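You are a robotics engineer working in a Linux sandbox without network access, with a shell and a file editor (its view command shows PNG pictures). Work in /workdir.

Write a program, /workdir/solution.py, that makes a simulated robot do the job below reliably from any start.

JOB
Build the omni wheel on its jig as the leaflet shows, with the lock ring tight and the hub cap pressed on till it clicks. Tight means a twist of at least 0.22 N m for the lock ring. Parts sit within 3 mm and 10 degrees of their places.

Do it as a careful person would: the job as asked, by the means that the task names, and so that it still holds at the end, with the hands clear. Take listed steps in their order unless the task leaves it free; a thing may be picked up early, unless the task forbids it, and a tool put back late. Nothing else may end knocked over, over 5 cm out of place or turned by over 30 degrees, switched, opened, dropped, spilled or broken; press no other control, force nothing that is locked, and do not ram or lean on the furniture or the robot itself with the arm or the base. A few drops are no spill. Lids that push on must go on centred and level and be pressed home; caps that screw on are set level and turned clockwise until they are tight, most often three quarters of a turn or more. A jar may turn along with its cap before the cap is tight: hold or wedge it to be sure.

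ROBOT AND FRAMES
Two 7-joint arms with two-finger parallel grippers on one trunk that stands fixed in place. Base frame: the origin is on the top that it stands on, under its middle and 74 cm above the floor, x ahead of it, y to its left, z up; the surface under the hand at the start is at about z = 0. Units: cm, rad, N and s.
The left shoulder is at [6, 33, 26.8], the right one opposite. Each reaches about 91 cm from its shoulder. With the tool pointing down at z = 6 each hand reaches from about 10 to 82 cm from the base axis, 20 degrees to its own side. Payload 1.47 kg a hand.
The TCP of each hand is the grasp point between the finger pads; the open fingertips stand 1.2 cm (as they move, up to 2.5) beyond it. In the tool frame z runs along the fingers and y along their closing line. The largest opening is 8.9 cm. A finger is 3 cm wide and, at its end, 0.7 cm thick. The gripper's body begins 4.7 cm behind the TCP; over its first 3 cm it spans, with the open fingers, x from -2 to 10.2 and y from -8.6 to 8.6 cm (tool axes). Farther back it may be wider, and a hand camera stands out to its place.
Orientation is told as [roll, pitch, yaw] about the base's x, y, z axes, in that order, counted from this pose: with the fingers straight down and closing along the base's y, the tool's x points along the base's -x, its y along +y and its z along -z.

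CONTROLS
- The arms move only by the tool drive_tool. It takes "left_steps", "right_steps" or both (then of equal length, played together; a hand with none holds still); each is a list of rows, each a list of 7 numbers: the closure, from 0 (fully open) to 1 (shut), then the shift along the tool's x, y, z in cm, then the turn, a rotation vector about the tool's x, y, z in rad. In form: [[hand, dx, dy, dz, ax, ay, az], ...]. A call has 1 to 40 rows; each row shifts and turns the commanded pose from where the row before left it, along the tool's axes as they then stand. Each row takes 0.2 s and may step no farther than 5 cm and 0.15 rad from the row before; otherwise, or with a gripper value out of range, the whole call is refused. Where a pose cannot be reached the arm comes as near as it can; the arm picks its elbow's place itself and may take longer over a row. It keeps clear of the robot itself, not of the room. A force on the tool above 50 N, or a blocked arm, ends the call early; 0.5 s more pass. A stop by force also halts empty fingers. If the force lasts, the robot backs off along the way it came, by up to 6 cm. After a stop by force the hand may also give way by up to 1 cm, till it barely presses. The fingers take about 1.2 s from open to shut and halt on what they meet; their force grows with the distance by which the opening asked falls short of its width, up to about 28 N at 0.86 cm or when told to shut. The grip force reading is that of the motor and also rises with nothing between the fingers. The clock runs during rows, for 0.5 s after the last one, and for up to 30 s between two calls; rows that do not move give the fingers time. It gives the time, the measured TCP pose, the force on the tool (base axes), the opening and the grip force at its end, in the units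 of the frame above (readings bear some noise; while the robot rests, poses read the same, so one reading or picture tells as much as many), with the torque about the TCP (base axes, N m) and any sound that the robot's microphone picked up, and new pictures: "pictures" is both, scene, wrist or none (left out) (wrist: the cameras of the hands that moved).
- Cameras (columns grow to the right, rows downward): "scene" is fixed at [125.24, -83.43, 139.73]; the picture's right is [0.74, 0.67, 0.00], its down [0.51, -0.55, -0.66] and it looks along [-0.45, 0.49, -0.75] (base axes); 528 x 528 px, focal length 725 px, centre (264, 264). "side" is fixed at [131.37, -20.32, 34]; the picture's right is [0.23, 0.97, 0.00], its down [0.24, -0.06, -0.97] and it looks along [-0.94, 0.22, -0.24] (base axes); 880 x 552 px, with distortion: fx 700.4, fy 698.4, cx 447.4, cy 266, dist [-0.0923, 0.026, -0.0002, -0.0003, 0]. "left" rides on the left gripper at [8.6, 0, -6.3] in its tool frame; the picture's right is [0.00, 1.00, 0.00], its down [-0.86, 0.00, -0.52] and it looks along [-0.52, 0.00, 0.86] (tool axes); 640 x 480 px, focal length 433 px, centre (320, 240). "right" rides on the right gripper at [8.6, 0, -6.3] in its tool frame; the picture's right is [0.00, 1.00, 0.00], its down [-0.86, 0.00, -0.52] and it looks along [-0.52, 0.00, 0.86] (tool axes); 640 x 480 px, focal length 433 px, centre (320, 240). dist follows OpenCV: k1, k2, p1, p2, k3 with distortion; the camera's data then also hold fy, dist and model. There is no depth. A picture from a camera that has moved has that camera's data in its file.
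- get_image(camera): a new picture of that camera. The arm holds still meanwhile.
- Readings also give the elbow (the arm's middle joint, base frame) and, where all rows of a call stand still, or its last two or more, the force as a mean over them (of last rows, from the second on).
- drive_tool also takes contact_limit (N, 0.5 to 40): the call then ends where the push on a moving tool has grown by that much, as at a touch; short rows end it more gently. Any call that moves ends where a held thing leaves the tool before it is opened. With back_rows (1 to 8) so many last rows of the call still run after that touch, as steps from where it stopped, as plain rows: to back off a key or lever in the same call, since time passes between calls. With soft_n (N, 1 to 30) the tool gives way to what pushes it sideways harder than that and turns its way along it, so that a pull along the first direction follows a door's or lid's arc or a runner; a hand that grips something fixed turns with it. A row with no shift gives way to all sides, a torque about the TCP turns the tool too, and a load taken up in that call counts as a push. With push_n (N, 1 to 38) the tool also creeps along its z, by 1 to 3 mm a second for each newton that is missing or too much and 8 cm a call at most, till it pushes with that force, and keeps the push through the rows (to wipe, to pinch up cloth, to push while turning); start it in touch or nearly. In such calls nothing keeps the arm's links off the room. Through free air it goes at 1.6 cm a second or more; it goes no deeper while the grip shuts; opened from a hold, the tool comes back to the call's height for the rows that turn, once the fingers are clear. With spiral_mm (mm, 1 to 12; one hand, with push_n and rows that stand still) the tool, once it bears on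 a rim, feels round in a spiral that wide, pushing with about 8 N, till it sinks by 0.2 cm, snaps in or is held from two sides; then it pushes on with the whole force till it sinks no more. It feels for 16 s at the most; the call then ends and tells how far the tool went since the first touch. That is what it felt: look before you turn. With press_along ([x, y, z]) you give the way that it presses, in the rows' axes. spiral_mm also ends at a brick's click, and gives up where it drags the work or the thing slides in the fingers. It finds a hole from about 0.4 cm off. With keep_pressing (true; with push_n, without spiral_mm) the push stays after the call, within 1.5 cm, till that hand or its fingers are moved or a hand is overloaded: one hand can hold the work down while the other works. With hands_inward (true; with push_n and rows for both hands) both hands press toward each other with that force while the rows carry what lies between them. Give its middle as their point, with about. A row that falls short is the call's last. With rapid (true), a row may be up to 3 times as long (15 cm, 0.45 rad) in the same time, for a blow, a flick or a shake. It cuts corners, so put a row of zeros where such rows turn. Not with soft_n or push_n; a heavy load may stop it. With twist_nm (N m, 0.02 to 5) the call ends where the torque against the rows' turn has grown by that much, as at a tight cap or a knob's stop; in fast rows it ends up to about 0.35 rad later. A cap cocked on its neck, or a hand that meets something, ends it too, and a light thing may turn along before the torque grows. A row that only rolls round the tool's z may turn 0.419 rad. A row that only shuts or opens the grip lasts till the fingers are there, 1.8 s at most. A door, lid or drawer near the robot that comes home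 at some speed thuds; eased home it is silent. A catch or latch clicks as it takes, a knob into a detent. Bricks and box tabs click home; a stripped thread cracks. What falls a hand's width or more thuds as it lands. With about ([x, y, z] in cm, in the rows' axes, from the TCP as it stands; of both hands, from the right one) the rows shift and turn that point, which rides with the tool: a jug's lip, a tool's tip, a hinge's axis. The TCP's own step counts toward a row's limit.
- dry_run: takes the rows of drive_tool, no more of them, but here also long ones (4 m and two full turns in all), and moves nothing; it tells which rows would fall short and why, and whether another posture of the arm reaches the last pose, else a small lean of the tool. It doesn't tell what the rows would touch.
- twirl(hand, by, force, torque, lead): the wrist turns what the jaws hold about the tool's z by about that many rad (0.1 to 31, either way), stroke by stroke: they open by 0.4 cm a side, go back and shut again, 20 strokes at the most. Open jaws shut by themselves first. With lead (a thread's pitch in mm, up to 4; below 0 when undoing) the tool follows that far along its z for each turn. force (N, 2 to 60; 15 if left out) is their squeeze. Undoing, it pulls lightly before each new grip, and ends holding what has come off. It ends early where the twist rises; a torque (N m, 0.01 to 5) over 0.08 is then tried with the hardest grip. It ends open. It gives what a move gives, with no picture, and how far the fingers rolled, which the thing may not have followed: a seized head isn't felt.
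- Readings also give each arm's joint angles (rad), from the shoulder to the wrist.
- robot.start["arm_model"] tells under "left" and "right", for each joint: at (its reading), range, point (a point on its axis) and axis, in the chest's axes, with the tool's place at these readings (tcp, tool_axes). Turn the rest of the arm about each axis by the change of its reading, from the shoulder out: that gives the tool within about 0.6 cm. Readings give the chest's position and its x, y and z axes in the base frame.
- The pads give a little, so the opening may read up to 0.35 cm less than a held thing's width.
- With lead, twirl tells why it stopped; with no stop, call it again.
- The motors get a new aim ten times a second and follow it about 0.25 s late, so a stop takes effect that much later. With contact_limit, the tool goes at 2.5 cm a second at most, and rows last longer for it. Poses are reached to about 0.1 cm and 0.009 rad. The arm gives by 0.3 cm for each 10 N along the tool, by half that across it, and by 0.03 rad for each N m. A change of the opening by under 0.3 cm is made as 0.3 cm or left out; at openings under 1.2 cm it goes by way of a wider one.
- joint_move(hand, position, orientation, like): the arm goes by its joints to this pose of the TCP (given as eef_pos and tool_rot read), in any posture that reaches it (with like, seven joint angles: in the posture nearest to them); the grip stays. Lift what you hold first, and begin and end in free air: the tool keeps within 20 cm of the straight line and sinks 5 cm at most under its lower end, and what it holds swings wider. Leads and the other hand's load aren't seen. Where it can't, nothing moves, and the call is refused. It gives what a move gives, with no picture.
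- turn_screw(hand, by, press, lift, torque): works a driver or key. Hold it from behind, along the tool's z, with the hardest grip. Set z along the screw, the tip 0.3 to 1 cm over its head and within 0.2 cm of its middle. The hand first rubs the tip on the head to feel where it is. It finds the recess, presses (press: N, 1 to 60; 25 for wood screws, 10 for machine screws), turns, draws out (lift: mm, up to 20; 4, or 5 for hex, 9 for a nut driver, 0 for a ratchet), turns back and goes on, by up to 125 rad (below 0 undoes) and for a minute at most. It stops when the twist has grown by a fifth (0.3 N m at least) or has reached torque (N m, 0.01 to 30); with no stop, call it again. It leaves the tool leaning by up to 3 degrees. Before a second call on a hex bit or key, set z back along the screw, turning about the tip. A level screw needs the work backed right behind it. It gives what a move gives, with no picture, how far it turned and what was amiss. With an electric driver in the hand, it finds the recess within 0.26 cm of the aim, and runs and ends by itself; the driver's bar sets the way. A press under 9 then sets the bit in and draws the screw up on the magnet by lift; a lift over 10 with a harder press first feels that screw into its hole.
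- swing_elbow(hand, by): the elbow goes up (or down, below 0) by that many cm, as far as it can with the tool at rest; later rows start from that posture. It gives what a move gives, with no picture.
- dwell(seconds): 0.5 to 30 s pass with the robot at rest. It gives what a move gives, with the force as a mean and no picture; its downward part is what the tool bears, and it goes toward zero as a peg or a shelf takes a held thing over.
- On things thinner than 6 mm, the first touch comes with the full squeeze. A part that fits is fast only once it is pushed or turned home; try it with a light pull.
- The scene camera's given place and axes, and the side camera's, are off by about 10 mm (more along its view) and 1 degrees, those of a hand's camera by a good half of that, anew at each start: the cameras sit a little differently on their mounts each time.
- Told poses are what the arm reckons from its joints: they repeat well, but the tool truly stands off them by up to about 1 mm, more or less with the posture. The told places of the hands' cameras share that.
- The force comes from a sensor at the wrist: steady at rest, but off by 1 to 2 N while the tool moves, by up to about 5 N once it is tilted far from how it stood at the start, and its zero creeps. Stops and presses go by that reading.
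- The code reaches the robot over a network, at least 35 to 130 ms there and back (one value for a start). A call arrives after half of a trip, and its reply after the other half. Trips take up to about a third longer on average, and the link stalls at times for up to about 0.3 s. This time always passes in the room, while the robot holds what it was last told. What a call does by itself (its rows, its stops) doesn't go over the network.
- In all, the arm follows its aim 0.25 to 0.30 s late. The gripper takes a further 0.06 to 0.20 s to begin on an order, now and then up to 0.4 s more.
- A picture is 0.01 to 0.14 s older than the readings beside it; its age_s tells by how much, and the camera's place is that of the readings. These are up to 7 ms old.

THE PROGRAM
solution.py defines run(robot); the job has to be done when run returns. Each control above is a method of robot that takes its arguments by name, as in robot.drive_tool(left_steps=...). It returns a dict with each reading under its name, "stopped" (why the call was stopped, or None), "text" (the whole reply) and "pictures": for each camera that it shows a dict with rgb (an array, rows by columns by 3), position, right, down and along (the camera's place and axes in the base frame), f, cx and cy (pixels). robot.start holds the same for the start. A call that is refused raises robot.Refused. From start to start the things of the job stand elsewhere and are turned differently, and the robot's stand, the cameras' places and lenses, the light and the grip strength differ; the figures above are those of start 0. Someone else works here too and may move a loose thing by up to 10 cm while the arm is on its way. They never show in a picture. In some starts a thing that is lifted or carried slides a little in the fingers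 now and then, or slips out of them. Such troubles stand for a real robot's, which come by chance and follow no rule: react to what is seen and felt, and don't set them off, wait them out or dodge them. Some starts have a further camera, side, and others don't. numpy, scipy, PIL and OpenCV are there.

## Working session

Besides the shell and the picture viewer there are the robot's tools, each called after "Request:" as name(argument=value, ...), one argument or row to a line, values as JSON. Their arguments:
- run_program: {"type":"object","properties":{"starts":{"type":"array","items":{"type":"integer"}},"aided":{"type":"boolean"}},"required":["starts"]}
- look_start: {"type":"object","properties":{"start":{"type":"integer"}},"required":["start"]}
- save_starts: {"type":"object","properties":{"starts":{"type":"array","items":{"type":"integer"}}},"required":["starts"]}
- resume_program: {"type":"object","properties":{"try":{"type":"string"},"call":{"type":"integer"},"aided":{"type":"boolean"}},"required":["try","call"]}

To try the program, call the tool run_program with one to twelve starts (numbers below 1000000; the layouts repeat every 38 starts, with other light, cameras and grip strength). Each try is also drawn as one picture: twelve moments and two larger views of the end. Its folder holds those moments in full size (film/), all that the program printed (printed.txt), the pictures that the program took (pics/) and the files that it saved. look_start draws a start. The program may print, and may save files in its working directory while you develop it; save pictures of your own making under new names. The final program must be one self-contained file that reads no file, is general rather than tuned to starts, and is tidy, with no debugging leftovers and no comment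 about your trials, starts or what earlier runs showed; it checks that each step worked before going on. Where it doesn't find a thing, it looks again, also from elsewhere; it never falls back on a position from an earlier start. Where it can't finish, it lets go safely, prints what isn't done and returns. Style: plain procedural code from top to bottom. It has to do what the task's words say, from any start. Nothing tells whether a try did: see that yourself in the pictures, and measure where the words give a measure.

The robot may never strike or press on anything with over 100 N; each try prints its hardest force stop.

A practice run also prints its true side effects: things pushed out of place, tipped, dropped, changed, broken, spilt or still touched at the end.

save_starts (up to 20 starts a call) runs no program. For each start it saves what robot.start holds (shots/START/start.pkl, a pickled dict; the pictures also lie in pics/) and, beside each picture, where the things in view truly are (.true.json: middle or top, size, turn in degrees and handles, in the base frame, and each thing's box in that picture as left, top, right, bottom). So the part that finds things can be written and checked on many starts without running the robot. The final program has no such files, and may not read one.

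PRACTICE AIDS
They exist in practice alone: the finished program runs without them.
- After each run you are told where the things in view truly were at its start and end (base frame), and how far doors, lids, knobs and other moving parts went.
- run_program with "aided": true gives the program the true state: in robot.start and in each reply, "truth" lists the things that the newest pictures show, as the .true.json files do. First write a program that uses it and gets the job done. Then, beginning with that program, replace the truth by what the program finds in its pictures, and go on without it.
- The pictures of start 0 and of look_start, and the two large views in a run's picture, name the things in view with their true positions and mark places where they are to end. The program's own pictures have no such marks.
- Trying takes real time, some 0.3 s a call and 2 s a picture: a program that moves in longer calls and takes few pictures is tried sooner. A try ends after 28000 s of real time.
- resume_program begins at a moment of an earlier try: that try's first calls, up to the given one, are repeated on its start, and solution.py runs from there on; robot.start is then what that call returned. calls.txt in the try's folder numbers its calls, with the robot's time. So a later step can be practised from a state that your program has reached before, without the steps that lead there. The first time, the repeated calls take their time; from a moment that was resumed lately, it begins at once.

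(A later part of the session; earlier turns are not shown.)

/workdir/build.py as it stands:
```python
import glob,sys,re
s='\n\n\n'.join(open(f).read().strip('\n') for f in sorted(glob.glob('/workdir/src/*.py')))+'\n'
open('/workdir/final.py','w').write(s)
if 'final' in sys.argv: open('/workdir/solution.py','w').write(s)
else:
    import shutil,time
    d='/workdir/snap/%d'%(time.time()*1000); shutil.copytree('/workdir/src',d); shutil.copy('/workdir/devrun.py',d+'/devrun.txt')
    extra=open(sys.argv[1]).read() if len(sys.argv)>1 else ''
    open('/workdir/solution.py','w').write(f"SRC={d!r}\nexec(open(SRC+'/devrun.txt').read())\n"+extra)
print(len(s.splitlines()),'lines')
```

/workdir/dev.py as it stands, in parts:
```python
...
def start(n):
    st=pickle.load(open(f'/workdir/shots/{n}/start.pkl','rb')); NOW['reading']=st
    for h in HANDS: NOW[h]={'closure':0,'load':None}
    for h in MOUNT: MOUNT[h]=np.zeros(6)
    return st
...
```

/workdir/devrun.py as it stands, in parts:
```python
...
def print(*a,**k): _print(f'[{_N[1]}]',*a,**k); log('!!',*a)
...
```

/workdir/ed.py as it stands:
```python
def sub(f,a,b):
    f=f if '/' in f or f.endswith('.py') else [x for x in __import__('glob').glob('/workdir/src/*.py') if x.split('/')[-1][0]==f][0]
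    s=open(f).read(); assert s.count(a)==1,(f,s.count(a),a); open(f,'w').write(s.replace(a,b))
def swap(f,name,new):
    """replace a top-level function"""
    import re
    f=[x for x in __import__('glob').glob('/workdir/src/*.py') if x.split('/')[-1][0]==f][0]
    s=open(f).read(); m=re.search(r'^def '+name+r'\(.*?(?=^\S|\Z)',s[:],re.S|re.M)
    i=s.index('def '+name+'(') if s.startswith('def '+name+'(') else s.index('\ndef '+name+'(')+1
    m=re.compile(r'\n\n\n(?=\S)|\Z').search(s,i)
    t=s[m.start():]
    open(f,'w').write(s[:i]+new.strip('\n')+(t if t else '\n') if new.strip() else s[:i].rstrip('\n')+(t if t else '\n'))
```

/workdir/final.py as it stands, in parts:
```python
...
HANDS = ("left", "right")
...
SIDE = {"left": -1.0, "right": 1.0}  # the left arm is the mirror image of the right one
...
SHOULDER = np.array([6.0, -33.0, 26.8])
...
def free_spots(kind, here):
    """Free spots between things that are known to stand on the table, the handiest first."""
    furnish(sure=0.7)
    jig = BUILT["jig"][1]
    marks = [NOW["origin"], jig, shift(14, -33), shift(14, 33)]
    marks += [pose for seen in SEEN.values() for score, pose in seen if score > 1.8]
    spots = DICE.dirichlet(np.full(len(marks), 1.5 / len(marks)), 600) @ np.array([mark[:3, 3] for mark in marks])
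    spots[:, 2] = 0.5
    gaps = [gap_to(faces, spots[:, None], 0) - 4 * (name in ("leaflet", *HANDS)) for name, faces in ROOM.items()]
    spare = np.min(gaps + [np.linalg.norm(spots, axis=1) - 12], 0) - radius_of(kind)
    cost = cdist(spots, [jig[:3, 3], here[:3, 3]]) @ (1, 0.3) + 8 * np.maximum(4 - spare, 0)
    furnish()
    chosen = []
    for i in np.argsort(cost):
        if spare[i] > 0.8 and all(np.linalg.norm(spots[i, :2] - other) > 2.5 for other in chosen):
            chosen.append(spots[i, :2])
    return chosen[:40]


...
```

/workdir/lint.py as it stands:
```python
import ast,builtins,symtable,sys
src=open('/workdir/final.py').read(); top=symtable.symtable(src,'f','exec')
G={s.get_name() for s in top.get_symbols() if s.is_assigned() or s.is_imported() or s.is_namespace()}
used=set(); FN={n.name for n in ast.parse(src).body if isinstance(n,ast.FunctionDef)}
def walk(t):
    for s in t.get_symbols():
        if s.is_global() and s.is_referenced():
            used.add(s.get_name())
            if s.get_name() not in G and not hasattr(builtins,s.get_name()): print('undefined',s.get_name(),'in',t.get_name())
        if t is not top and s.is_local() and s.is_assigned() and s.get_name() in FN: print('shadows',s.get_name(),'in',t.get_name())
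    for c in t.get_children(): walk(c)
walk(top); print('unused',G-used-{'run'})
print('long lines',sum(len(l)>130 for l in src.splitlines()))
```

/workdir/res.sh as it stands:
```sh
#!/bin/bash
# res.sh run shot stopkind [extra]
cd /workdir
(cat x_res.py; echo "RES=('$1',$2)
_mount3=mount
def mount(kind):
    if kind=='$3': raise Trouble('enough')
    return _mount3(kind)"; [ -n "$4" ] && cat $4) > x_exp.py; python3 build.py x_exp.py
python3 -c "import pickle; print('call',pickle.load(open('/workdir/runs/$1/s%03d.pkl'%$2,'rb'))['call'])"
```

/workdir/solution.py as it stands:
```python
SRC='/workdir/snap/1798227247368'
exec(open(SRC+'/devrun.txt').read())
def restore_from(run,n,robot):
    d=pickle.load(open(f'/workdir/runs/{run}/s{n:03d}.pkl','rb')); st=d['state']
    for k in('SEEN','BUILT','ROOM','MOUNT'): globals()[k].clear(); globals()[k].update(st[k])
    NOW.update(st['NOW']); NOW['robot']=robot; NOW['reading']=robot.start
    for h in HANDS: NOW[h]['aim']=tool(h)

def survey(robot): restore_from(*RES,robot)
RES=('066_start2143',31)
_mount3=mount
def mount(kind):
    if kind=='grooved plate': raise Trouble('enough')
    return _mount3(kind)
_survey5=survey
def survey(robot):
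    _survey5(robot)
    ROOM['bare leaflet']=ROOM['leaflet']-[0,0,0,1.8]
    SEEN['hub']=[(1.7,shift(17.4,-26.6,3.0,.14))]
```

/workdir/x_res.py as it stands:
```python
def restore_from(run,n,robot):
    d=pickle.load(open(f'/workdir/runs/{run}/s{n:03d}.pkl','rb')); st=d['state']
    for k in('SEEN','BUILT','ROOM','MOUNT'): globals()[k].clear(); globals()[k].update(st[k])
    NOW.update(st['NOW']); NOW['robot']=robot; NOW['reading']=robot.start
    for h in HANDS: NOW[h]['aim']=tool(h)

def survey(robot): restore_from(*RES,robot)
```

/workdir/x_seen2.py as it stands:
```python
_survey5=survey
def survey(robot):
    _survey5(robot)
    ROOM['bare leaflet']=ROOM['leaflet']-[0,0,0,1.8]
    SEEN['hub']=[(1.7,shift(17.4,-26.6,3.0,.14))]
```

```bash
cd /workdir && cat > e52.py <<'EOF'
from ed import *
sub('g','''    cost = cdist(spots, [jig[:3, 3], here[:3, 3]]) @ (1, 0.3) + 8 * np.maximum(4 - spare, 0)
''','''    cost = cdist(spots, [jig[:3, 3], here[:3, 3]]) @ (1, 0.3) + 8 * np.maximum(4 - spare, 0)
    cost += 3 * np.maximum(27 - cdist(spots, [SHOULDER * (1, SIDE[hand], 0) for hand in HANDS]).min(1), 0)
''')
sub('g','''    """Free spots between things that are known to stand on the table, the handiest first."""''',
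'''    """Free spots between things known to stand on the table; first those near the jig and off the arms' feet."""''')
EOF
PYTHONPATH=. python3 e52.py && python3 wrapl.py -v; python3 lint.py; ./res.sh 066_start2143 31 "grooved plate" x_seen2.py
```

```text
unused set()
long lines 0
1927 lines
call 176
```

Request:
resume_program(
  try="066_start2143",
  call=176,
  aided=true,
)

```text
start 2143: the program ran to its end; ended at 658 s after 128 calls; force stops 0; side effects: none; picture: runs/069_start2143/film.png
truly, at the start (base frame, cm): wheel hub middle [21.0, -24.7, 2.8], turned 103.0 degrees; grooved plate middle [33.0, 7.3, 0.5], turned 29.0 degrees; cover plate middle [18.0, -11.8, 0.7], turned 101.0 degrees; roller middle [25.8, -40.9, 2.4], turned -173.0 degrees; roller middle [26.6, -48.9, 2.4], turned 7.0 degrees; roller middle [30.7, -40.3, 2.4], turned -173.0 degrees; roller middle [31.6, -48.3, 2.4], turned 7.0 degrees; roller middle [35.7, -39.8, 2.4], turned -173.0 degrees; roller middle [36.6, -47.7, 2.4], turned -173.0 degrees; lock ring middle [21.7, -58.3, 0.6], turned 99.0 degrees; hub cap middle [30.3, -60.7, 0.8], turned 16.0 degrees; wheel leaflet middle [54.1, -37.5, 13.3], turned -95.0 degrees
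truly, at the end (base frame, cm): wheel hub middle [31.5, -25.0, 5.3], turned 91.0 degrees; grooved plate middle [33.0, 7.3, 0.5], turned 29.0 degrees; cover plate middle [18.0, -11.8, 0.7], turned 101.0 degrees; roller middle [25.8, -40.9, 2.4], turned -173.0 degrees; roller middle [26.6, -48.9, 2.4], turned 7.0 degrees; roller middle [30.7, -40.3, 2.4], turned -173.0 degrees; roller middle [31.6, -48.3, 2.4], turned 7.0 degrees; roller middle [35.7, -39.8, 2.4], turned -173.0 degrees; roller middle [36.6, -47.7, 2.4], turned -173.0 degrees; lock ring middle [21.7, -58.3, 0.6], turned 99.0 degrees; hub cap middle [30.3, -60.7, 0.8], turned 16.0 degrees; roller board middle [31.2, -44.3, 0.7], turned -83.0 degrees; wheel leaflet middle [54.1, -37.5, 13.3], turned -95.0 degrees
[127] Stopped: enough.
[128] Not put on: grooved plate, roller, cover plate, lock ring, hub cap.
```

```bash
cd /workdir && cut -c1-200 runs/069_start2143/log.txt | grep -v "fit fit_round\|hunt\|polish\|judge" | head -24
```

```text
[24 t=414 r=68] examine hub mid [ 17.44 -26.64   1.64] tilt 108 truth [([17.4, -26.7, 1.6], 108)]
[24 t=414 r=69] plan_grip hub (19.76 -25.32 2.49 y146.3 t72.2) left lean 2.38 direct True q [ 1.07  0.66  0.14  1.75  0.61  0.77 -1.9 ]
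[35 t=450 r=106]     drive_tool {'contact_limit': 3} (32.75 -9.40 2.87 y-150.2 t60.1) F [0.1, 2.3, 0.5] T [-0.18, 0.07, 0.31] stopped in row 10 (left hand): touch
[37 t=452 r=108] let_go (31.85 -9.96 2.19 y98.9 t76.4) up 0.24 tool (32.75 -9.42 2.94 y-150.2 t60.1)
[58 t=498 r=193] examine hub mid [ 28.68 -11.58   1.64] tilt 108 truth [([28.7, -11.7, 1.6], 108)]
[58 t=498 r=193] plan_grip hub (31.01 -10.31 2.51 y-89.9 t71.9) left lean 1.39 direct True q [ 1.45  0.48 -0.22  2.03 -0.55  0.81 -0.96]
[70 t=544 r=238]     drive_tool {'contact_limit': 3} (33.12 -8.97 2.52 y-149.9 t60.1) F [-0.2, 2.3, 0.4] T [-0.16, 0.05, 0.26] stopped in row 10 (left hand): touch
[72 t=546 r=239] let_go (32.05 -9.61 0.84 y-0.8 t19.4) up 0.94 tool (33.14 -8.98 2.61 y-150.0 t60.1)
[93 t=592 r=319] examine hub mid [31.52 -9.8   2.8 ] tilt 0 truth [([31.5, -9.9, 2.8], 0)]
[93 t=592 r=320] plan_grip hub (31.52 -9.80 0.00 y-179.1 t0.0) left lean -0.00 direct True q [ 1.03  0.39 -0.    2.13  0.    0.63  0.53]
[97 t=617 r=339] fit_round hub [19] (31.56 -9.84 0.00 y1.0 t0.0) 0.87 mid [31.56 -9.84  2.8 ] tilt 0 truth [([31.5, -9.9, 2.8], 0)] [121.0]
[97 t=617 r=339] plan_grip hub (31.56 -9.84 0.00 y1.0 t0.0) left lean 0.00 direct True q [ 1.03  0.39  0.    2.13 -0.    0.63  1.57]
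[101 t=622 r=344] fit_round hub [19, 20] (31.51 -9.81 -0.08 y1.0 t0.0) 0.88 mid [31.51 -9.81  2.72] tilt 0 truth [([31.5, -9.9, 2.8], 0)] [121.0]
[101 t=622 r=344]   fit take hub [20] (31.55 -9.79 0.00 y1.0 t0.0) 0.86   err 0.05 0.11 0.00 yaw -0 
[106 t=629 r=351]   fit take hub [21] (31.56 -9.72 0.00 y0.5 t0.0) 0.86   err 0.06 0.18 0.00 yaw -1 
[106 t=629 r=351] seen_in_hand 0.88 ()
[110 t=633 r=357] seen_in_hand 0.88 (0.705226480836237,)
[110 t=633 r=357] check_load [-0.    0.01  0.06 -0.   -0.    0.  ] w 2.81
[110 t=633 r=357]   fit remeasure jig [22] (31.53 -24.87 0.00 y90.0 t0.0) 0.77  
[113 t=637 r=362] seen_in_hand 0.93 (0.705226480836237,)
[113 t=637 r=362] check_load [-0.    0.    0.05 -0.   -0.    0.  ] w 2.81
[115 t=640 r=366]     drive_tool {'contact_limit': 4} (31.56 -24.95 6.58 y0.5 t0.4) F [1.3, 0.7, 0.9] T [0.03, 0.0, 0.0] stopped in row 10 (left hand): touch
[115 t=640 r=366] bring (31.53 -24.87 2.50 y-30.0 t0.0) part (31.63 -24.89 2.55 y-29.8 t0.2) q [ 1.14  0.73  0.02  1.47 -0.02  0.94  1.18]
[117 t=643 r=369] let_go (31.63 -24.89 2.55 y-29.8 t0.2) up 1.00 tool (31.43 -24.99 12.63 y0.5 t0.4)
```

```bash
cd /workdir && python3 build.py final && cp solution.py fallback_070.py && cp -r src src_070 && python3 -c "import ast;ast.parse(open('solution.py').read())" && grep -n "open(\|truth\|pickle\|imwrite" solution.py; head -12 solution.py
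```

```text
1927 lines
"""Builds the omni wheel on its jig: hub, grooved plate, six rollers, cover plate, lock ring, hub cap.

Lengths are in cm and angles in rad. A pose is a 4 x 4 matrix in the base frame.
"""
import contextlib

import cv2
import numpy as np
from scipy.sparse.csgraph import dijkstra
from scipy.spatial.distance import cdist
from scipy.spatial.transform import Rotation
```

Request:
run_program(
  starts=[2152,2153,2154,2155,2156,2157,2158,2159,2160,2161,2162,2163],
)

```text
start 2152: the program ran to its end; ended at 708 s after 447 calls; force stops 0; side effects: none; picture: runs/070_start2152/film.png
truly, at the start (base frame, cm): wheel hub middle [32.6, -18.6, 2.8], turned 68.0 degrees; grooved plate middle [7.1, 14.9, 0.5], turned -63.0 degrees; cover plate middle [27.4, 23.7, 0.7], turned -49.0 degrees; roller middle [49.3, -23.9, 2.4], turned -148.0 degrees; roller middle [53.5, -30.7, 2.4], turned 32.0 degrees; roller middle [53.5, -21.3, 2.4], turned -148.0 degrees; roller middle [57.7, -28.1, 2.4], turned 32.0 degrees; roller middle [57.7, -18.6, 2.4], turned -148.0 degrees; roller middle [62.0, -25.3, 2.4], turned -148.0 degrees; lock ring middle [44.2, -10.5, 0.6], turned 15.0 degrees; hub cap middle [38.1, -26.1, 0.8], turned -83.0 degrees; wheel leaflet middle [58.7, 9.4, 13.3], turned -46.0 degrees; roller board middle [55.6, -24.7, 0.7], turned -58.0 degrees
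truly, at the end (base frame, cm): wheel hub middle [32.9, -2.5, 5.3], turned -50.0 degrees; grooved plate middle [32.9, -2.5, 4.2], turned -51.0 degrees; cover plate middle [32.8, -2.5, 5.3], turned -51.0 degrees; roller middle [31.0, -7.3, 4.3], turned 69.0 degrees; roller middle [29.6, 1.6, 4.3], turned -51.0 degrees; roller middle [36.1, -6.5, 4.3], turned -51.0 degrees; roller middle [27.8, -3.2, 4.3], turned -171.0 degrees; roller middle [38.1, -1.6, 4.3], turned -171.0 degrees; roller middle [34.7, 2.4, 4.3], turned -111.0 degrees; lock ring middle [32.9, -2.5, 6.5], turned 4.0 degrees; hub cap middle [32.9, -2.5, 8.2], turned -53.0 degrees; wheel leaflet middle [58.7, 9.4, 13.3], turned -46.0 degrees; roller board middle [55.5, -24.7, 0.7], turned -58.0 degrees
The wheel is built.

start 2153: the program ran to its end; ended at 751 s after 476 calls; force stops 0; side effects: none; picture: runs/070_start2153/film.png
truly, at the start (base frame, cm): wheel hub middle [24.5, 1.0, 2.8], turned 159.0 degrees; grooved plate middle [42.5, 55.5, 0.5], turned 26.0 degrees; cover plate middle [53.8, 33.2, 0.7], turned -18.0 degrees; roller middle [31.4, -10.9, 2.4], turned -177.0 degrees; roller middle [31.7, -18.9, 2.4], turned 3.0 degrees; roller middle [36.4, -10.6, 2.4], turned -177.0 degrees; roller middle [36.7, -18.6, 2.4], turned 3.0 degrees; roller middle [41.4, -10.3, 2.4], turned -177.0 degrees; roller middle [41.8, -18.3, 2.4], turned -177.0 degrees; lock ring middle [24.9, 31.9, 0.6], turned 126.0 degrees; hub cap middle [42.5, -2.2, 0.8], turned -86.0 degrees; roller board middle [36.6, -14.6, 0.7], turned -87.0 degrees; wheel leaflet middle [66.7, -0.9, 13.3], turned -89.0 degrees
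truly, at the end (base frame, cm): wheel hub middle [41.5, 15.0, 5.3], turned 145.0 degrees; grooved plate middle [41.5, 15.0, 4.2], turned -35.0 degrees; cover plate middle [41.5, 15.0, 5.3], turned -35.0 degrees; roller middle [42.0, 20.2, 4.3], turned 85.0 degrees; roller middle [36.8, 12.9, 4.3], turned -155.0 degrees; roller middle [46.2, 17.2, 4.3], turned 25.0 degrees; roller middle [45.7, 12.1, 4.3], turned -36.0 degrees; roller middle [37.2, 18.1, 4.3], turned -35.0 degrees; roller middle [41.0, 9.9, 4.3], turned 85.0 degrees; lock ring middle [41.5, 15.0, 6.5], turned 93.0 degrees; hub cap middle [41.5, 15.0, 8.2], turned -68.0 degrees; wheel leaflet middle [66.7, -0.9, 13.3], turned -89.0 degrees; roller board middle [36.8, -14.6, 0.7], turned -87.0 degrees
hub cap: it has been moved
The wheel is built.

start 2154: the program ran to its end; ended at 805 s after 509 calls; force stops 0; side effects: none; picture: runs/070_start2154/film.png
truly, at the start (base frame, cm): wheel hub middle [17.3, -3.3, 2.8], turned 77.0 degrees; grooved plate middle [14.6, 12.1, 0.5], turned 83.0 degrees; cover plate middle [38.9, -0.6, 0.7], turned 174.0 degrees; roller middle [10.5, -48.3, 2.4], turned -154.0 degrees; roller middle [13.9, -55.6, 2.4], turned 26.0 degrees; roller middle [15.0, -46.1, 2.4], turned -154.0 degrees; roller middle [18.4, -53.4, 2.4], turned 26.0 degrees; roller middle [19.5, -44.0, 2.4], turned -154.0 degrees; roller middle [23.0, -51.1, 2.4], turned -154.0 degrees; lock ring middle [2.4, -13.2, 0.6], turned 131.0 degrees; hub cap middle [25.7, -7.7, 0.8], turned -118.0 degrees; wheel leaflet middle [47.4, -37.3, 13.3], turned -89.0 degrees; roller board middle [16.7, -49.8, 0.7], turned -64.0 degrees
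truly, at the end (base frame, cm): wheel hub middle [21.5, -20.0, 5.3], turned 25.0 degrees; grooved plate middle [21.5, -20.0, 4.2], turned 85.0 degrees; cover plate middle [21.5, -20.0, 5.3], turned 84.0 degrees; roller middle [22.0, -14.9, 4.3], turned 85.0 degrees; roller middle [17.3, -17.0, 4.3], turned 144.0 degrees; roller middle [16.7, -22.2, 4.3], turned 25.0 degrees; roller middle [25.7, -23.0, 4.3], turned -36.0 degrees; roller middle [21.0, -25.2, 4.3], turned 85.0 degrees; roller middle [26.2, -17.9, 4.3], turned 25.0 degrees; lock ring middle [21.5, -20.0, 6.5], turned 139.0 degrees; hub cap middle [21.5, -20.0, 8.2], turned -132.0 degrees; wheel leaflet middle [47.4, -37.3, 13.3], turned -89.0 degrees; roller board middle [16.7, -49.8, 0.7], turned -64.0 degrees
grooved plate: it has been moved
The wheel is built.

start 2155: the program ran to its end; ended at 785 s after 489 calls; force stops 0; side effects: none; picture: runs/070_start2155/film.png
truly, at the start (base frame, cm): wheel hub middle [40.6, -14.0, 2.8], turned -104.0 degrees; grooved plate middle [17.5, -3.8, 0.5], turned 178.0 degrees; cover plate middle [35.6, 5.3, 0.7], turned -115.0 degrees; roller middle [30.1, -46.0, 2.4], turned -150.0 degrees; roller middle [34.0, -53.0, 2.4], turned 30.0 degrees; roller middle [34.4, -43.5, 2.4], turned -150.0 degrees; roller middle [38.3, -50.5, 2.4], turned 30.0 degrees; roller middle [38.8, -41.1, 2.4], turned -150.0 degrees; roller middle [42.8, -48.0, 2.4], turned -150.0 degrees; lock ring middle [14.8, -42.2, 0.6], turned 120.0 degrees; hub cap middle [45.6, -26.8, 0.8], turned -134.0 degrees; wheel leaflet middle [59.6, -29.2, 13.3], turned -88.0 degrees; roller board middle [36.4, -47.0, 0.7], turned -60.0 degrees
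truly, at the end (base frame, cm): wheel hub middle [31.5, -25.0, 5.3], turned -95.0 degrees; grooved plate middle [31.5, -25.0, 4.2], turned -155.0 degrees; cover plate middle [31.5, -25.0, 5.3], turned -155.0 degrees; roller middle [36.3, -22.8, 4.3], turned 25.0 degrees; roller middle [32.0, -19.8, 4.3], turned -95.0 degrees; roller middle [27.3, -22.0, 4.3], turned -35.0 degrees; roller middle [35.8, -28.0, 4.3], turned 145.0 degrees; roller middle [31.0, -30.2, 4.3], turned 85.0 degrees; roller middle [26.8, -27.1, 4.3], turned -155.0 degrees; lock ring middle [31.5, -25.0, 6.5], turned -144.0 degrees; hub cap middle [31.5, -25.0, 8.2], turned -135.0 degrees; wheel leaflet middle [59.6, -29.2, 13.3], turned -88.0 degrees; roller board middle [36.3, -47.1, 0.7], turned -60.0 degrees
The wheel is built.

start 2156: the program ran to its end; ended at 746 s after 470 calls; force stops 0; side effects: none; picture: runs/070_start2156/film.png
truly, at the start (base frame, cm): wheel hub middle [6.5, 12.8, 2.8], turned -41.0 degrees; grooved plate middle [-7.7, 21.2, 0.5], turned 20.0 degrees; cover plate middle [18.4, 22.0, 0.7], turned 83.0 degrees; roller middle [42.3, -11.1, 2.4], turned -117.0 degrees; roller middle [49.4, -14.8, 2.4], turned 63.0 degrees; roller middle [44.6, -6.6, 2.4], turned -117.0 degrees; roller middle [51.6, -10.4, 2.4], turned 63.0 degrees; roller middle [46.8, -2.2, 2.4], turned -117.0 degrees; roller middle [54.0, -5.8, 2.4], turned -117.0 degrees; lock ring middle [28.1, -23.5, 0.6], turned 96.0 degrees; hub cap middle [48.9, -29.2, 0.8], turned 157.0 degrees; wheel leaflet middle [52.8, 18.9, 13.3], turned -42.0 degrees; roller board middle [48.1, -8.5, 0.7], turned -27.0 degrees
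truly, at the end (base frame, cm): wheel hub middle [25.8, 4.6, 5.3], turned -110.0 degrees; grooved plate middle [25.8, 4.6, 4.1], turned 9.0 degrees; cover plate middle [25.8, 4.6, 5.3], turned 69.0 degrees; roller middle [20.6, 3.8, 4.3], turned 9.0 degrees; roller middle [22.5, 8.7, 4.3], turned -51.0 degrees; roller middle [24.0, -0.3, 4.3], turned 69.0 degrees; roller middle [31.0, 5.4, 4.3], turned -171.0 degrees; roller middle [27.7, 9.5, 4.3], turned 68.0 degrees; roller middle [29.1, 0.6, 4.3], turned 129.0 degrees; lock ring middle [25.8, 4.6, 6.5], turned -168.0 degrees; hub cap middle [25.8, 4.6, 8.2], turned 164.0 degrees; wheel leaflet middle [52.8, 18.9, 13.3], turned -42.0 degrees; roller board middle [48.1, -8.5, 0.7], turned -27.0 degrees
The wheel is built.

start 2157: the program ran to its end; ended at 725 s after 485 calls; force stops 0; side effects: none; picture: runs/070_start2157/film.png
truly, at the start (base frame, cm): wheel hub middle [52.8, 14.2, 2.8], turned -9.0 degrees; grooved plate middle [72.9, 0.4, 0.5], turned -62.0 degrees; cover plate middle [75.0, -20.6, 0.7], turned 95.0 degrees; roller middle [37.6, 8.7, 2.4], turned 64.0 degrees; roller middle [30.4, 12.3, 2.4], turned -116.0 degrees; roller middle [35.4, 4.2, 2.4], turned 64.0 degrees; roller middle [28.2, 7.8, 2.4], turned -116.0 degrees; roller middle [33.2, -0.3, 2.4], turned 64.0 degrees; roller middle [26.0, 3.2, 2.4], turned 64.0 degrees; lock ring middle [45.6, -18.0, 0.6], turned -94.0 degrees; hub cap middle [27.8, -11.0, 0.8], turned 105.0 degrees; wheel leaflet middle [43.3, -36.0, 13.3], turned 180.0 degrees; roller board middle [31.8, 6.0, 0.7], turned 154.0 degrees
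truly, at the end (base frame, cm): wheel hub middle [50.0, -6.5, 5.3], turned -5.0 degrees; grooved plate middle [50.0, -6.5, 4.2], turned -65.0 degrees; cover plate middle [50.0, -6.5, 5.3], turned 114.0 degrees; roller middle [52.2, -11.2, 4.3], turned -65.0 degrees; roller middle [53.0, -2.2, 4.3], turned -125.0 degrees; roller middle [47.0, -10.7, 4.3], turned -125.0 degrees; roller middle [47.8, -1.7, 4.3], turned -65.0 degrees; roller middle [44.8, -6.0, 4.3], turned 175.0 degrees; roller middle [55.2, -6.9, 4.3], turned 175.0 degrees; lock ring middle [50.0, -6.5, 6.5], turned -102.0 degrees; hub cap middle [50.0, -6.5, 8.2], turned 123.0 degrees; roller board middle [31.8, 6.0, 0.7], turned 154.0 degrees; wheel leaflet middle [43.3, -36.0, 13.3], turned 180.0 degrees
hub cap: it has been moved
The wheel is built.

start 2158: the program ran to its end; ended at 819 s after 502 calls; force stops 0; side effects: none; picture: runs/070_start2158/film.png
truly, at the start (base frame, cm): wheel hub middle [28.1, -13.9, 2.8], turned -103.0 degrees; grooved plate middle [22.3, 19.0, 0.5], turned -50.0 degrees; cover plate middle [53.7, 30.1, 0.7], turned -27.0 degrees; roller middle [27.8, -24.2, 2.4], turned 158.0 degrees; roller middle [24.6, -31.6, 2.4], turned -22.0 degrees; roller middle [32.4, -26.1, 2.4], turned 158.0 degrees; roller middle [29.3, -33.5, 2.4], turned -22.0 degrees; roller middle [37.0, -28.0, 2.4], turned 158.0 degrees; roller middle [34.0, -35.4, 2.4], turned 158.0 degrees; lock ring middle [27.5, -2.5, 0.6], turned 146.0 degrees; hub cap middle [53.0, -18.8, 0.8], turned -24.0 degrees; wheel leaflet middle [69.6, -11.3, 13.3], turned -92.0 degrees; roller board middle [30.8, -29.8, 0.7], turned -112.0 degrees
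truly, at the end (base frame, cm): wheel hub middle [41.5, -5.0, 5.3], turned -95.0 degrees; grooved plate middle [41.5, -5.0, 4.2], turned -95.0 degrees; cover plate middle [41.5, -5.0, 5.3], turned -35.0 degrees; roller middle [37.3, -2.0, 4.3], turned -35.0 degrees; roller middle [45.8, -8.0, 4.3], turned -35.0 degrees; roller middle [42.0, 0.1, 4.3], turned 85.0 degrees; roller middle [41.1, -10.1, 4.3], turned -95.0 degrees; roller middle [36.9, -7.2, 4.3], turned -154.0 degrees; roller middle [46.3, -2.8, 4.3], turned -155.0 degrees; lock ring middle [41.5, -5.0, 6.5], turned 139.0 degrees; hub cap middle [41.5, -5.0, 8.2], turned -24.0 degrees; wheel leaflet middle [69.6, -11.3, 13.3], turned -92.0 degrees; roller board middle [30.9, -29.8, 0.7], turned -112.0 degrees
hub cap: it has been moved
The wheel is built.

start 2159: the program ran to its end; ended at 786 s after 459 calls; force stops 0; side effects: none; picture: runs/070_start2159/film.png
truly, at the start (base frame, cm): wheel hub middle [15.8, -0.9, 2.8], turned 96.0 degrees; grooved plate middle [29.1, 12.2, 0.5], turned -77.0 degrees; cover plate middle [37.9, 30.4, 0.7], turned -138.0 degrees; roller middle [23.8, -24.3, 2.4], turned -179.0 degrees; roller middle [23.8, -32.3, 2.4], turned 1.0 degrees; roller middle [28.8, -24.2, 2.4], turned -179.0 degrees; roller middle [28.8, -32.2, 2.4], turned 1.0 degrees; roller middle [33.8, -24.1, 2.4], turned -179.0 degrees; roller middle [33.9, -32.1, 2.4], turned -179.0 degrees; lock ring middle [31.3, -13.7, 0.6], turned -66.0 degrees; hub cap middle [41.8, 10.1, 0.8], turned -60.0 degrees; roller board middle [28.8, -28.2, 0.7], turned -89.0 degrees; wheel leaflet middle [68.5, -10.3, 13.3], turned -94.0 degrees
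truly, at the end (base frame, cm): wheel hub middle [41.5, -5.0, 5.3], turned 85.0 degrees; grooved plate middle [41.5, -5.0, 4.2], turned -96.0 degrees; cover plate middle [41.5, -5.0, 5.3], turned -156.0 degrees; roller middle [36.7, -7.1, 4.3], turned 23.0 degrees; roller middle [45.7, -8.1, 4.3], turned 144.0 degrees; roller middle [37.4, -2.0, 4.3], turned 144.0 degrees; roller middle [40.9, -10.1, 4.3], turned -96.0 degrees; roller middle [46.2, -2.9, 4.3], turned 24.0 degrees; roller middle [42.1, 0.2, 4.3], turned 84.0 degrees; lock ring middle [41.5, -5.0, 6.5], turned -73.0 degrees; hub cap middle [41.5, -5.0, 8.2], turned -74.0 degrees; wheel leaflet middle [68.5, -10.3, 13.3], turned -94.0 degrees; roller board middle [28.5, -28.2, 0.7], turned -89.0 degrees
The wheel is built.

start 2160: the program ran to its end; ended at 748 s after 470 calls; force stops 0; side effects: none; picture: runs/070_start2160/film.png
truly, at the start (base frame, cm): wheel hub middle [40.9, -23.5, 2.8], turned 86.0 degrees; grooved plate middle [27.7, -6.0, 0.5], turned 162.0 degrees; cover plate middle [48.2, -1.8, 0.7], turned 53.0 degrees; roller middle [24.5, -45.5, 2.4], turned 176.0 degrees; roller middle [23.8, -53.5, 2.4], turned -4.0 degrees; roller middle [29.5, -45.9, 2.4], turned 176.0 degrees; roller middle [28.8, -53.8, 2.4], turned -4.0 degrees; roller middle [34.5, -46.3, 2.4], turned 176.0 degrees; roller middle [33.9, -54.2, 2.4], turned 176.0 degrees; lock ring middle [42.2, -42.9, 0.6], turned -105.0 degrees; hub cap middle [29.5, -69.3, 0.8], turned -170.0 degrees; roller board middle [29.2, -49.9, 0.7], turned -94.0 degrees; wheel leaflet middle [60.8, -37.2, 13.3], turned -89.0 degrees
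truly, at the end (base frame, cm): wheel hub middle [31.5, -30.0, 5.3], turned 86.0 degrees; grooved plate middle [31.5, -30.0, 4.1], turned 146.0 degrees; cover plate middle [31.5, -30.0, 5.3], turned 26.0 degrees; roller middle [31.9, -24.9, 4.3], turned -93.0 degrees; roller middle [35.8, -32.9, 4.3], turned -34.0 degrees; roller middle [26.9, -32.3, 4.3], turned 26.0 degrees; roller middle [27.2, -27.1, 4.3], turned 146.0 degrees; roller middle [36.2, -27.8, 4.3], turned -154.0 degrees; roller middle [31.1, -35.2, 4.3], turned -95.0 degrees; lock ring middle [31.5, -30.0, 6.5], turned -102.0 degrees; hub cap middle [31.5, -30.0, 8.2], turned -110.0 degrees; roller board middle [29.1, -49.9, 0.7], turned -94.0 degrees; wheel leaflet middle [60.8, -37.2, 13.3], turned -89.0 degrees
The wheel is built.

start 2161: the program ran to its end; ended at 753 s after 454 calls; force stops 0; side effects: none; picture: runs/070_start2161/film.png
truly, at the start (base frame, cm): wheel hub middle [15.0, 8.8, 2.8], turned 9.0 degrees; grooved plate middle [-4.3, 15.8, 0.5], turned 52.0 degrees; cover plate middle [19.2, 26.2, 0.7], turned -153.0 degrees; roller middle [46.5, -17.3, 2.4], turned -148.0 degrees; roller middle [50.6, -24.2, 2.4], turned 32.0 degrees; roller middle [50.7, -14.7, 2.4], turned -148.0 degrees; roller middle [54.9, -21.5, 2.4], turned 32.0 degrees; roller middle [55.0, -12.1, 2.4], turned -148.0 degrees; roller middle [59.2, -18.9, 2.4], turned -148.0 degrees; lock ring middle [42.5, 7.1, 0.6], turned 163.0 degrees; hub cap middle [19.7, -24.8, 0.8], turned -158.0 degrees; wheel leaflet middle [55.3, 18.3, 13.3], turned -45.0 degrees; roller board middle [52.8, -18.1, 0.7], turned -58.0 degrees
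truly, at the end (base frame, cm): wheel hub middle [29.3, 1.1, 5.3], turned -50.0 degrees; grooved plate middle [29.3, 1.0, 4.2], turned -51.0 degrees; cover plate middle [29.4, 1.0, 5.3], turned -172.0 degrees; roller middle [27.4, -3.8, 4.3], turned -111.0 degrees; roller middle [31.2, 5.8, 4.3], turned 69.0 degrees; roller middle [26.1, 5.1, 4.3], turned 129.0 degrees; roller middle [34.5, 1.9, 4.3], turned 9.0 degrees; roller middle [32.6, -3.1, 4.3], turned 129.0 degrees; roller middle [24.2, 0.2, 4.3], turned 10.0 degrees; lock ring middle [29.3, 1.1, 6.5], turned 138.0 degrees; hub cap middle [29.3, 1.1, 8.2], turned -129.0 degrees; wheel leaflet middle [55.3, 18.3, 13.3], turned -45.0 degrees; roller board middle [52.8, -18.1, 0.7], turned -58.0 degrees
The wheel is built.

start 2162: the program ran to its end; ended at 769 s after 478 calls; force stops 0; side effects: none; picture: runs/070_start2162/film.png
truly, at the start (base frame, cm): wheel hub middle [42.2, -30.2, 2.8], turned -128.0 degrees; grooved plate middle [22.0, 11.5, 0.5], turned -73.0 degrees; cover plate middle [52.0, 15.4, 0.7], turned 161.0 degrees; roller middle [18.1, -43.4, 2.4], turned -146.0 degrees; roller middle [22.4, -50.1, 2.4], turned 34.0 degrees; roller middle [22.2, -40.6, 2.4], turned -146.0 degrees; roller middle [26.6, -47.4, 2.4], turned 34.0 degrees; roller middle [26.4, -37.9, 2.4], turned -146.0 degrees; roller middle [30.8, -44.5, 2.4], turned -146.0 degrees; lock ring middle [22.2, -6.1, 0.6], turned -84.0 degrees; hub cap middle [43.6, -44.4, 0.8], turned -98.0 degrees; wheel leaflet middle [64.8, -18.7, 13.3], turned -90.0 degrees
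truly, at the end (base frame, cm): wheel hub middle [36.5, -15.0, 5.3], turned -94.0 degrees; grooved plate middle [36.5, -15.0, 4.1], turned -155.0 degrees; cover plate middle [36.5, -15.0, 5.3], turned 146.0 degrees; roller middle [32.2, -12.0, 4.3], turned -36.0 degrees; roller middle [40.7, -18.0, 4.3], turned -36.0 degrees; roller middle [31.7, -17.2, 4.3], turned 25.0 degrees; roller middle [41.2, -12.8, 4.3], turned -156.0 degrees; roller middle [36.0, -20.1, 4.3], turned -96.0 degrees; roller middle [37.0, -9.8, 4.3], turned -95.0 degrees; lock ring middle [36.5, -15.0, 6.5], turned -142.0 degrees; hub cap middle [36.5, -15.0, 8.2], turned -51.0 degrees; wheel leaflet middle [64.8, -18.7, 13.3], turned -90.0 degrees; roller board middle [24.4, -44.0, 0.7], turned -56.0 degrees
hub: it has been moved
The wheel is built.

start 2163: the program ran to its end; ended at 911 s after 601 calls; force stops 0; side effects: none; picture: runs/070_start2163/film.png
truly, at the start (base frame, cm): wheel hub middle [25.8, -13.4, 2.8], turned -164.0 degrees; grooved plate middle [-4.7, 14.7, 0.5], turned -140.0 degrees; cover plate middle [18.0, 24.6, 0.7], turned -72.0 degrees; roller middle [39.6, -17.7, 2.4], turned -138.0 degrees; roller middle [44.9, -23.8, 2.4], turned 42.0 degrees; roller middle [43.4, -14.4, 2.4], turned -138.0 degrees; roller middle [48.6, -20.4, 2.4], turned 42.0 degrees; roller middle [47.1, -11.1, 2.4], turned -138.0 degrees; roller middle [52.4, -17.0, 2.4], turned -138.0 degrees; lock ring middle [16.1, -20.0, 0.6], turned 71.0 degrees; hub cap middle [45.7, 0.5, 0.8], turned 104.0 degrees; wheel leaflet middle [54.4, 16.1, 13.3], turned -40.0 degrees; roller board middle [46.0, -17.4, 0.7], turned -48.0 degrees
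truly, at the end (base frame, cm): wheel hub middle [25.8, 4.6, 5.3], turned -165.0 degrees; grooved plate middle [25.9, 4.5, 4.2], turned -105.0 degrees; cover plate middle [18.0, 24.6, 0.7], turned -72.0 degrees; roller middle [27.2, 9.6, 4.3], turned 75.0 degrees; roller middle [30.9, 5.9, 4.3], turned -165.0 degrees; roller middle [22.1, 8.2, 4.3], turned -45.0 degrees; roller middle [20.9, 3.2, 4.3], turned 15.0 degrees; roller middle [24.6, -0.5, 4.3], turned -105.0 degrees; lock ring middle [16.1, -20.0, 0.6], turned 71.0 degrees; hub cap middle [45.7, 0.5, 0.8], turned 104.0 degrees
cover plate: the right hand fell short
cover plate: the right hand fell short
cover plate: the right hand fell short
cover plate: it is not where it seemed to be
cover plate: no free way for the left arm
cover plate: it is not where it seemed to be
cover plate: it is not where it seemed to be
Stopped: the cover plate could not be put on.
Not put on: cover plate, lock ring, hub cap.
```

View /workdir/runs/070_start2163/film.png

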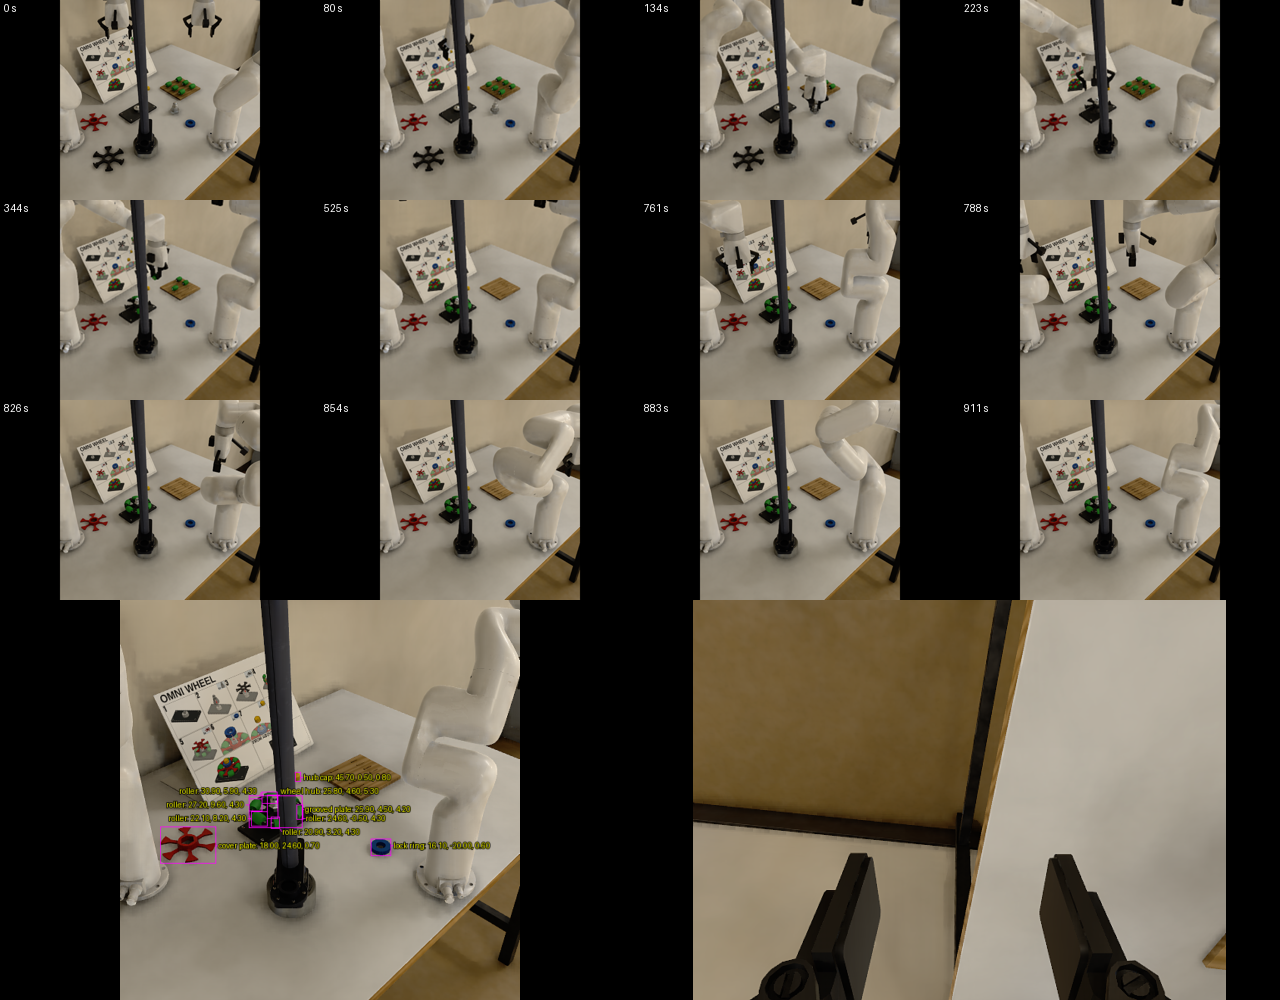

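```bash
cd /workdir && ls runs/070_start2163 runs/070_start2163/pics | head -30; ls runs/070_start2163/pics | tail -40 | tr '\n' ' '; sed -n '330,470p' runs/070_start2163/calls.txt | awk '{printf "%s:%s:%s  ", $1,$2,$4} END {print ""}'
```

```text
runs/070_start2163:
calls.txt
film
film.png
pics
printed.txt
solution.py

runs/070_start2163/pics:
000_left.json
000_left.png
000_right.json
000_right.png
000_scene.json
000_scene.png
000_side.json
000_side.png
005_right.json
005_right.png
017_right.json
017_right.png
021_right.json
021_right.png
024_right.json
024_right.png
028_right.json
028_right.png
032_right.json
032_right.png
037_right.json
607_side.json 607_side.png 611_right.json 611_right.png 612_scene.json 612_scene.png 613_side.json 613_side.png 617_right.json 617_right.png 618_scene.json 618_scene.png 619_side.json 619_side.png 623_right.json 623_right.png 624_scene.json 624_scene.png 625_side.json 625_side.png 628_right.json 628_right.png 629_scene.json 629_scene.png 630_side.json 630_side.png 633_right.json 633_right.png 634_scene.json 634_scene.png 635_side.json 635_side.png 638_right.json 638_right.png 639_scene.json 639_scene.png 640_side.json 640_side.png 644_right.json 644_right.png 330:506.0:joint_move  331:507.8:drive_tool  332:508.9:dwell  333:509.0:get_image  334:512.0:joint_move  335:513.1:dwell  336:513.2:get_image  337:516.2:joint_move  338:517.3:dwell  339:517.4:get_image  340:521.2:drive_tool  341:523.4:joint_move  342:524.9:joint_move  343:526.0:joint_move  344:526.9:joint_move  345:527.9:joint_move  346:528.8:joint_move  347:530.7:joint_move  348:532.4:joint_move  349:534.0:joint_move  350:535.6:joint_move  351:537.0:joint_move  352:539.3:joint_move  353:540.7:joint_move  354:542.0:joint_move  355:543.5:joint_move  356:544.6:joint_move  357:545.7:dwell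  358:545.8:get_image  359:548.7:joint_move  360:549.5:joint_move  361:551.4:drive_tool  362:552.5:dwell  363:552.6:get_image  364:553.6:drive_tool  365:555.3:drive_tool  366:556.1:drive_tool  367:557.3:drive_tool  368:558.7:drive_tool  369:559.5:drive_tool  370:564.0:drive_tool  371:564.8:joint_move  372:566.2:joint_move  373:567.4:joint_move  374:568.5:dwell  375:568.6:get_image  376:572.9:joint_move  377:573.7:joint_move  378:575.7:drive_tool  379:576.8:dwell  380:576.9:get_image  381:577.8:drive_tool  382:579.5:drive_tool  383:580.4:drive_tool  384:581.8:drive_tool  385:583.2:drive_tool  386:584.0:drive_tool  387:588.2:drive_tool  388:589.0:joint_move  389:590.4:joint_move  390:591.6:joint_move  391:592.7:dwell  392:592.8:get_image  393:598.3:joint_move  394:599.2:joint_move  395:601.1:drive_tool  396:602.2:dwell  397:602.3:get_image  398:603.3:drive_tool  399:605.0:drive_tool  400:605.9:drive_tool  401:607.1:drive_tool  402:608.1:drive_tool  403:608.2:get_image  404:608.3:get_image  405:613.4:drive_tool  406:628.9:joint_move  407:631.3:joint_move  408:633.4:joint_move  409:635.4:joint_move  410:636.4:dwell  411:636.5:get_image  412:640.8:joint_move  413:644.1:joint_move  414:645.5:drive_tool  415:646.6:dwell  416:646.7:get_image  417:651.9:joint_move  418:652.9:dwell  419:653.0:get_image  420:655.8:joint_move  421:656.9:dwell  422:657.1:get_image  423:663.5:joint_move  424:665.8:joint_move  425:667.6:joint_move  426:668.7:dwell  427:668.8:get_image  428:669.7:joint_move  429:672.4:joint_move  430:673.3:joint_move  431:675.7:joint_move  432:677.4:joint_move  433:678.5:dwell  434:678.6:get_image  435:679.4:joint_move  436:681.5:joint_move  437:683.5:joint_move  438:684.6:dwell  439:684.6:get_image  440:691.1:joint_move  441:692.2:dwell  442:692.3:get_image  443:695.3:joint_move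  444:696.4:dwell  445:696.5:get_image  446:699.6:joint_move  447:700.7:dwell  448:700.8:get_image  449:707.1:drive_tool  450:709.6:joint_move  451:711.3:joint_move  452:719.8:joint_move  453:721.4:joint_move  454:723.0:joint_move  455:724.6:joint_move  456:726.2:joint_move  457:727.9:joint_move  458:729.5:drive_tool  459:730.5:dwell  460:730.6:get_image  461:730.7:get_image  462:730.9:get_image  463:736.0:joint_move  464:737.5:joint_move  465:739.2:joint_move  466:740.5:joint_move  467:741.9:joint_move  468:743.6:joint_move  469:744.7:dwell  470:744.8:get_image  
```

```bash
cd /workdir && cat > solution.py <<'EOF'
import pickle
def run(robot):
    print(robot.start['text'][:3000])
    pickle.dump({k:v for k,v in robot.start.items()},open('st.pkl','wb'))
    print(robot.dry_run(right_steps=[[0.32,0,0,1.0,0,0,0]]*3)['text'][:1500])
EOF
```

```text
(no output)
```

Request:
resume_program(
  try="070_start2163",
  call=365,
)

```text
start 2163: the program ran to its end; ended at 556 s after 1 calls; force stops 0; side effects: none; picture: runs/071_start2163/film.png
truly, at the start (base frame, cm): wheel hub middle [25.8, -13.4, 2.8], turned -164.0 degrees; grooved plate middle [-4.7, 14.7, 0.5], turned -140.0 degrees; cover plate middle [18.0, 24.6, 0.7], turned -72.0 degrees; roller middle [39.6, -17.7, 2.4], turned -138.0 degrees; roller middle [44.9, -23.8, 2.4], turned 42.0 degrees; roller middle [43.4, -14.4, 2.4], turned -138.0 degrees; roller middle [48.6, -20.4, 2.4], turned 42.0 degrees; roller middle [47.1, -11.1, 2.4], turned -138.0 degrees; roller middle [52.4, -17.0, 2.4], turned -138.0 degrees; lock ring middle [16.1, -20.0, 0.6], turned 71.0 degrees; hub cap middle [45.7, 0.5, 0.8], turned 104.0 degrees; wheel leaflet middle [54.4, 16.1, 13.3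], turned -40.0 degrees; roller board middle [46.0, -17.4, 0.7], turned -48.0 degrees
truly, at the end (base frame, cm): wheel hub middle [25.8, 4.6, 5.3], turned -165.0 degrees; grooved plate middle [25.9, 4.5, 4.2], turned -105.0 degrees; cover plate middle [18.0, 24.6, 0.7], turned -72.0 degrees; roller middle [27.2, 9.6, 4.3], turned 75.0 degrees; roller middle [30.9, 5.9, 4.3], turned -165.0 degrees; roller middle [22.1, 8.2, 4.3], turned -45.0 degrees; roller middle [29.5, 0.8, 4.3], turned 135.0 degrees; roller middle [20.9, 3.2, 4.3], turned 15.0 degrees; roller middle [24.6, -0.5, 4.3], turned -105.0 degrees; lock ring middle [16.1, -20.0, 0.6], turned 71.0 degrees; hub cap middle [45.7, 0.5, 0.8], turned 104.0 degrees; wheel leaflet middle [54.4, 16.1, 13.3], turned -40.0 degrees
clock: 555.9
left_eef_pos: [-32.98, 68.85, 22.58]
left_tool_rot: [0.002, 0.002, 0.859]
left_wrist_force: [-0.1, -0.2, -0.3]
left_ft_torque: [0.01, 0.0, 0.0]
left_grip_width: 8.85
left_grip_force: 0.0
left_joint angles: [-2.318, 0.201, -0.086, 1.801, 0.017, 1.138, 1.59]
left_elbow: [-1.8, 40.69, 54.5]
right_eef_pos: [18.08, 24.52, 4.91]
right_tool_rot: [0.002, -0.002, 0.836]
right_wrist_force: [-1.0, -0.4, 0.0]
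right_ft_torque: [0.05, -0.15, 0.01]
right_grip_width: 6.01
right_grip_force: 0.0
right_joint angles: [1.923, 0.744, -0.677, 1.7, 0.571, 0.902, -2.967]
right_elbow: [1.2, -10.4, 45.6]
right hand out of reach, approached as far as the arm can: row 2 (row 2: the arm would meet the robot's body; short by 2.0 cm and 0.0 rad)
right joints allow a turn about the tool's z of: [0.873, -1.047]
chest position: [0.01, 0.01, 26.78]
chest axes: [[1.0, 0.0, 0.0], [0.0, 1.0, 0.0], [0.0, 0.0, 1.0]]
right hand would fall short: row 1, 2, 3 (row 1: the arm would meet the robot's body; short by 1.0 cm and 0.0 rad; no clear posture reaches the last pose from here; it does with the tool turned by [-0.017, 0.262, 0.0] rad about the base axes)
```

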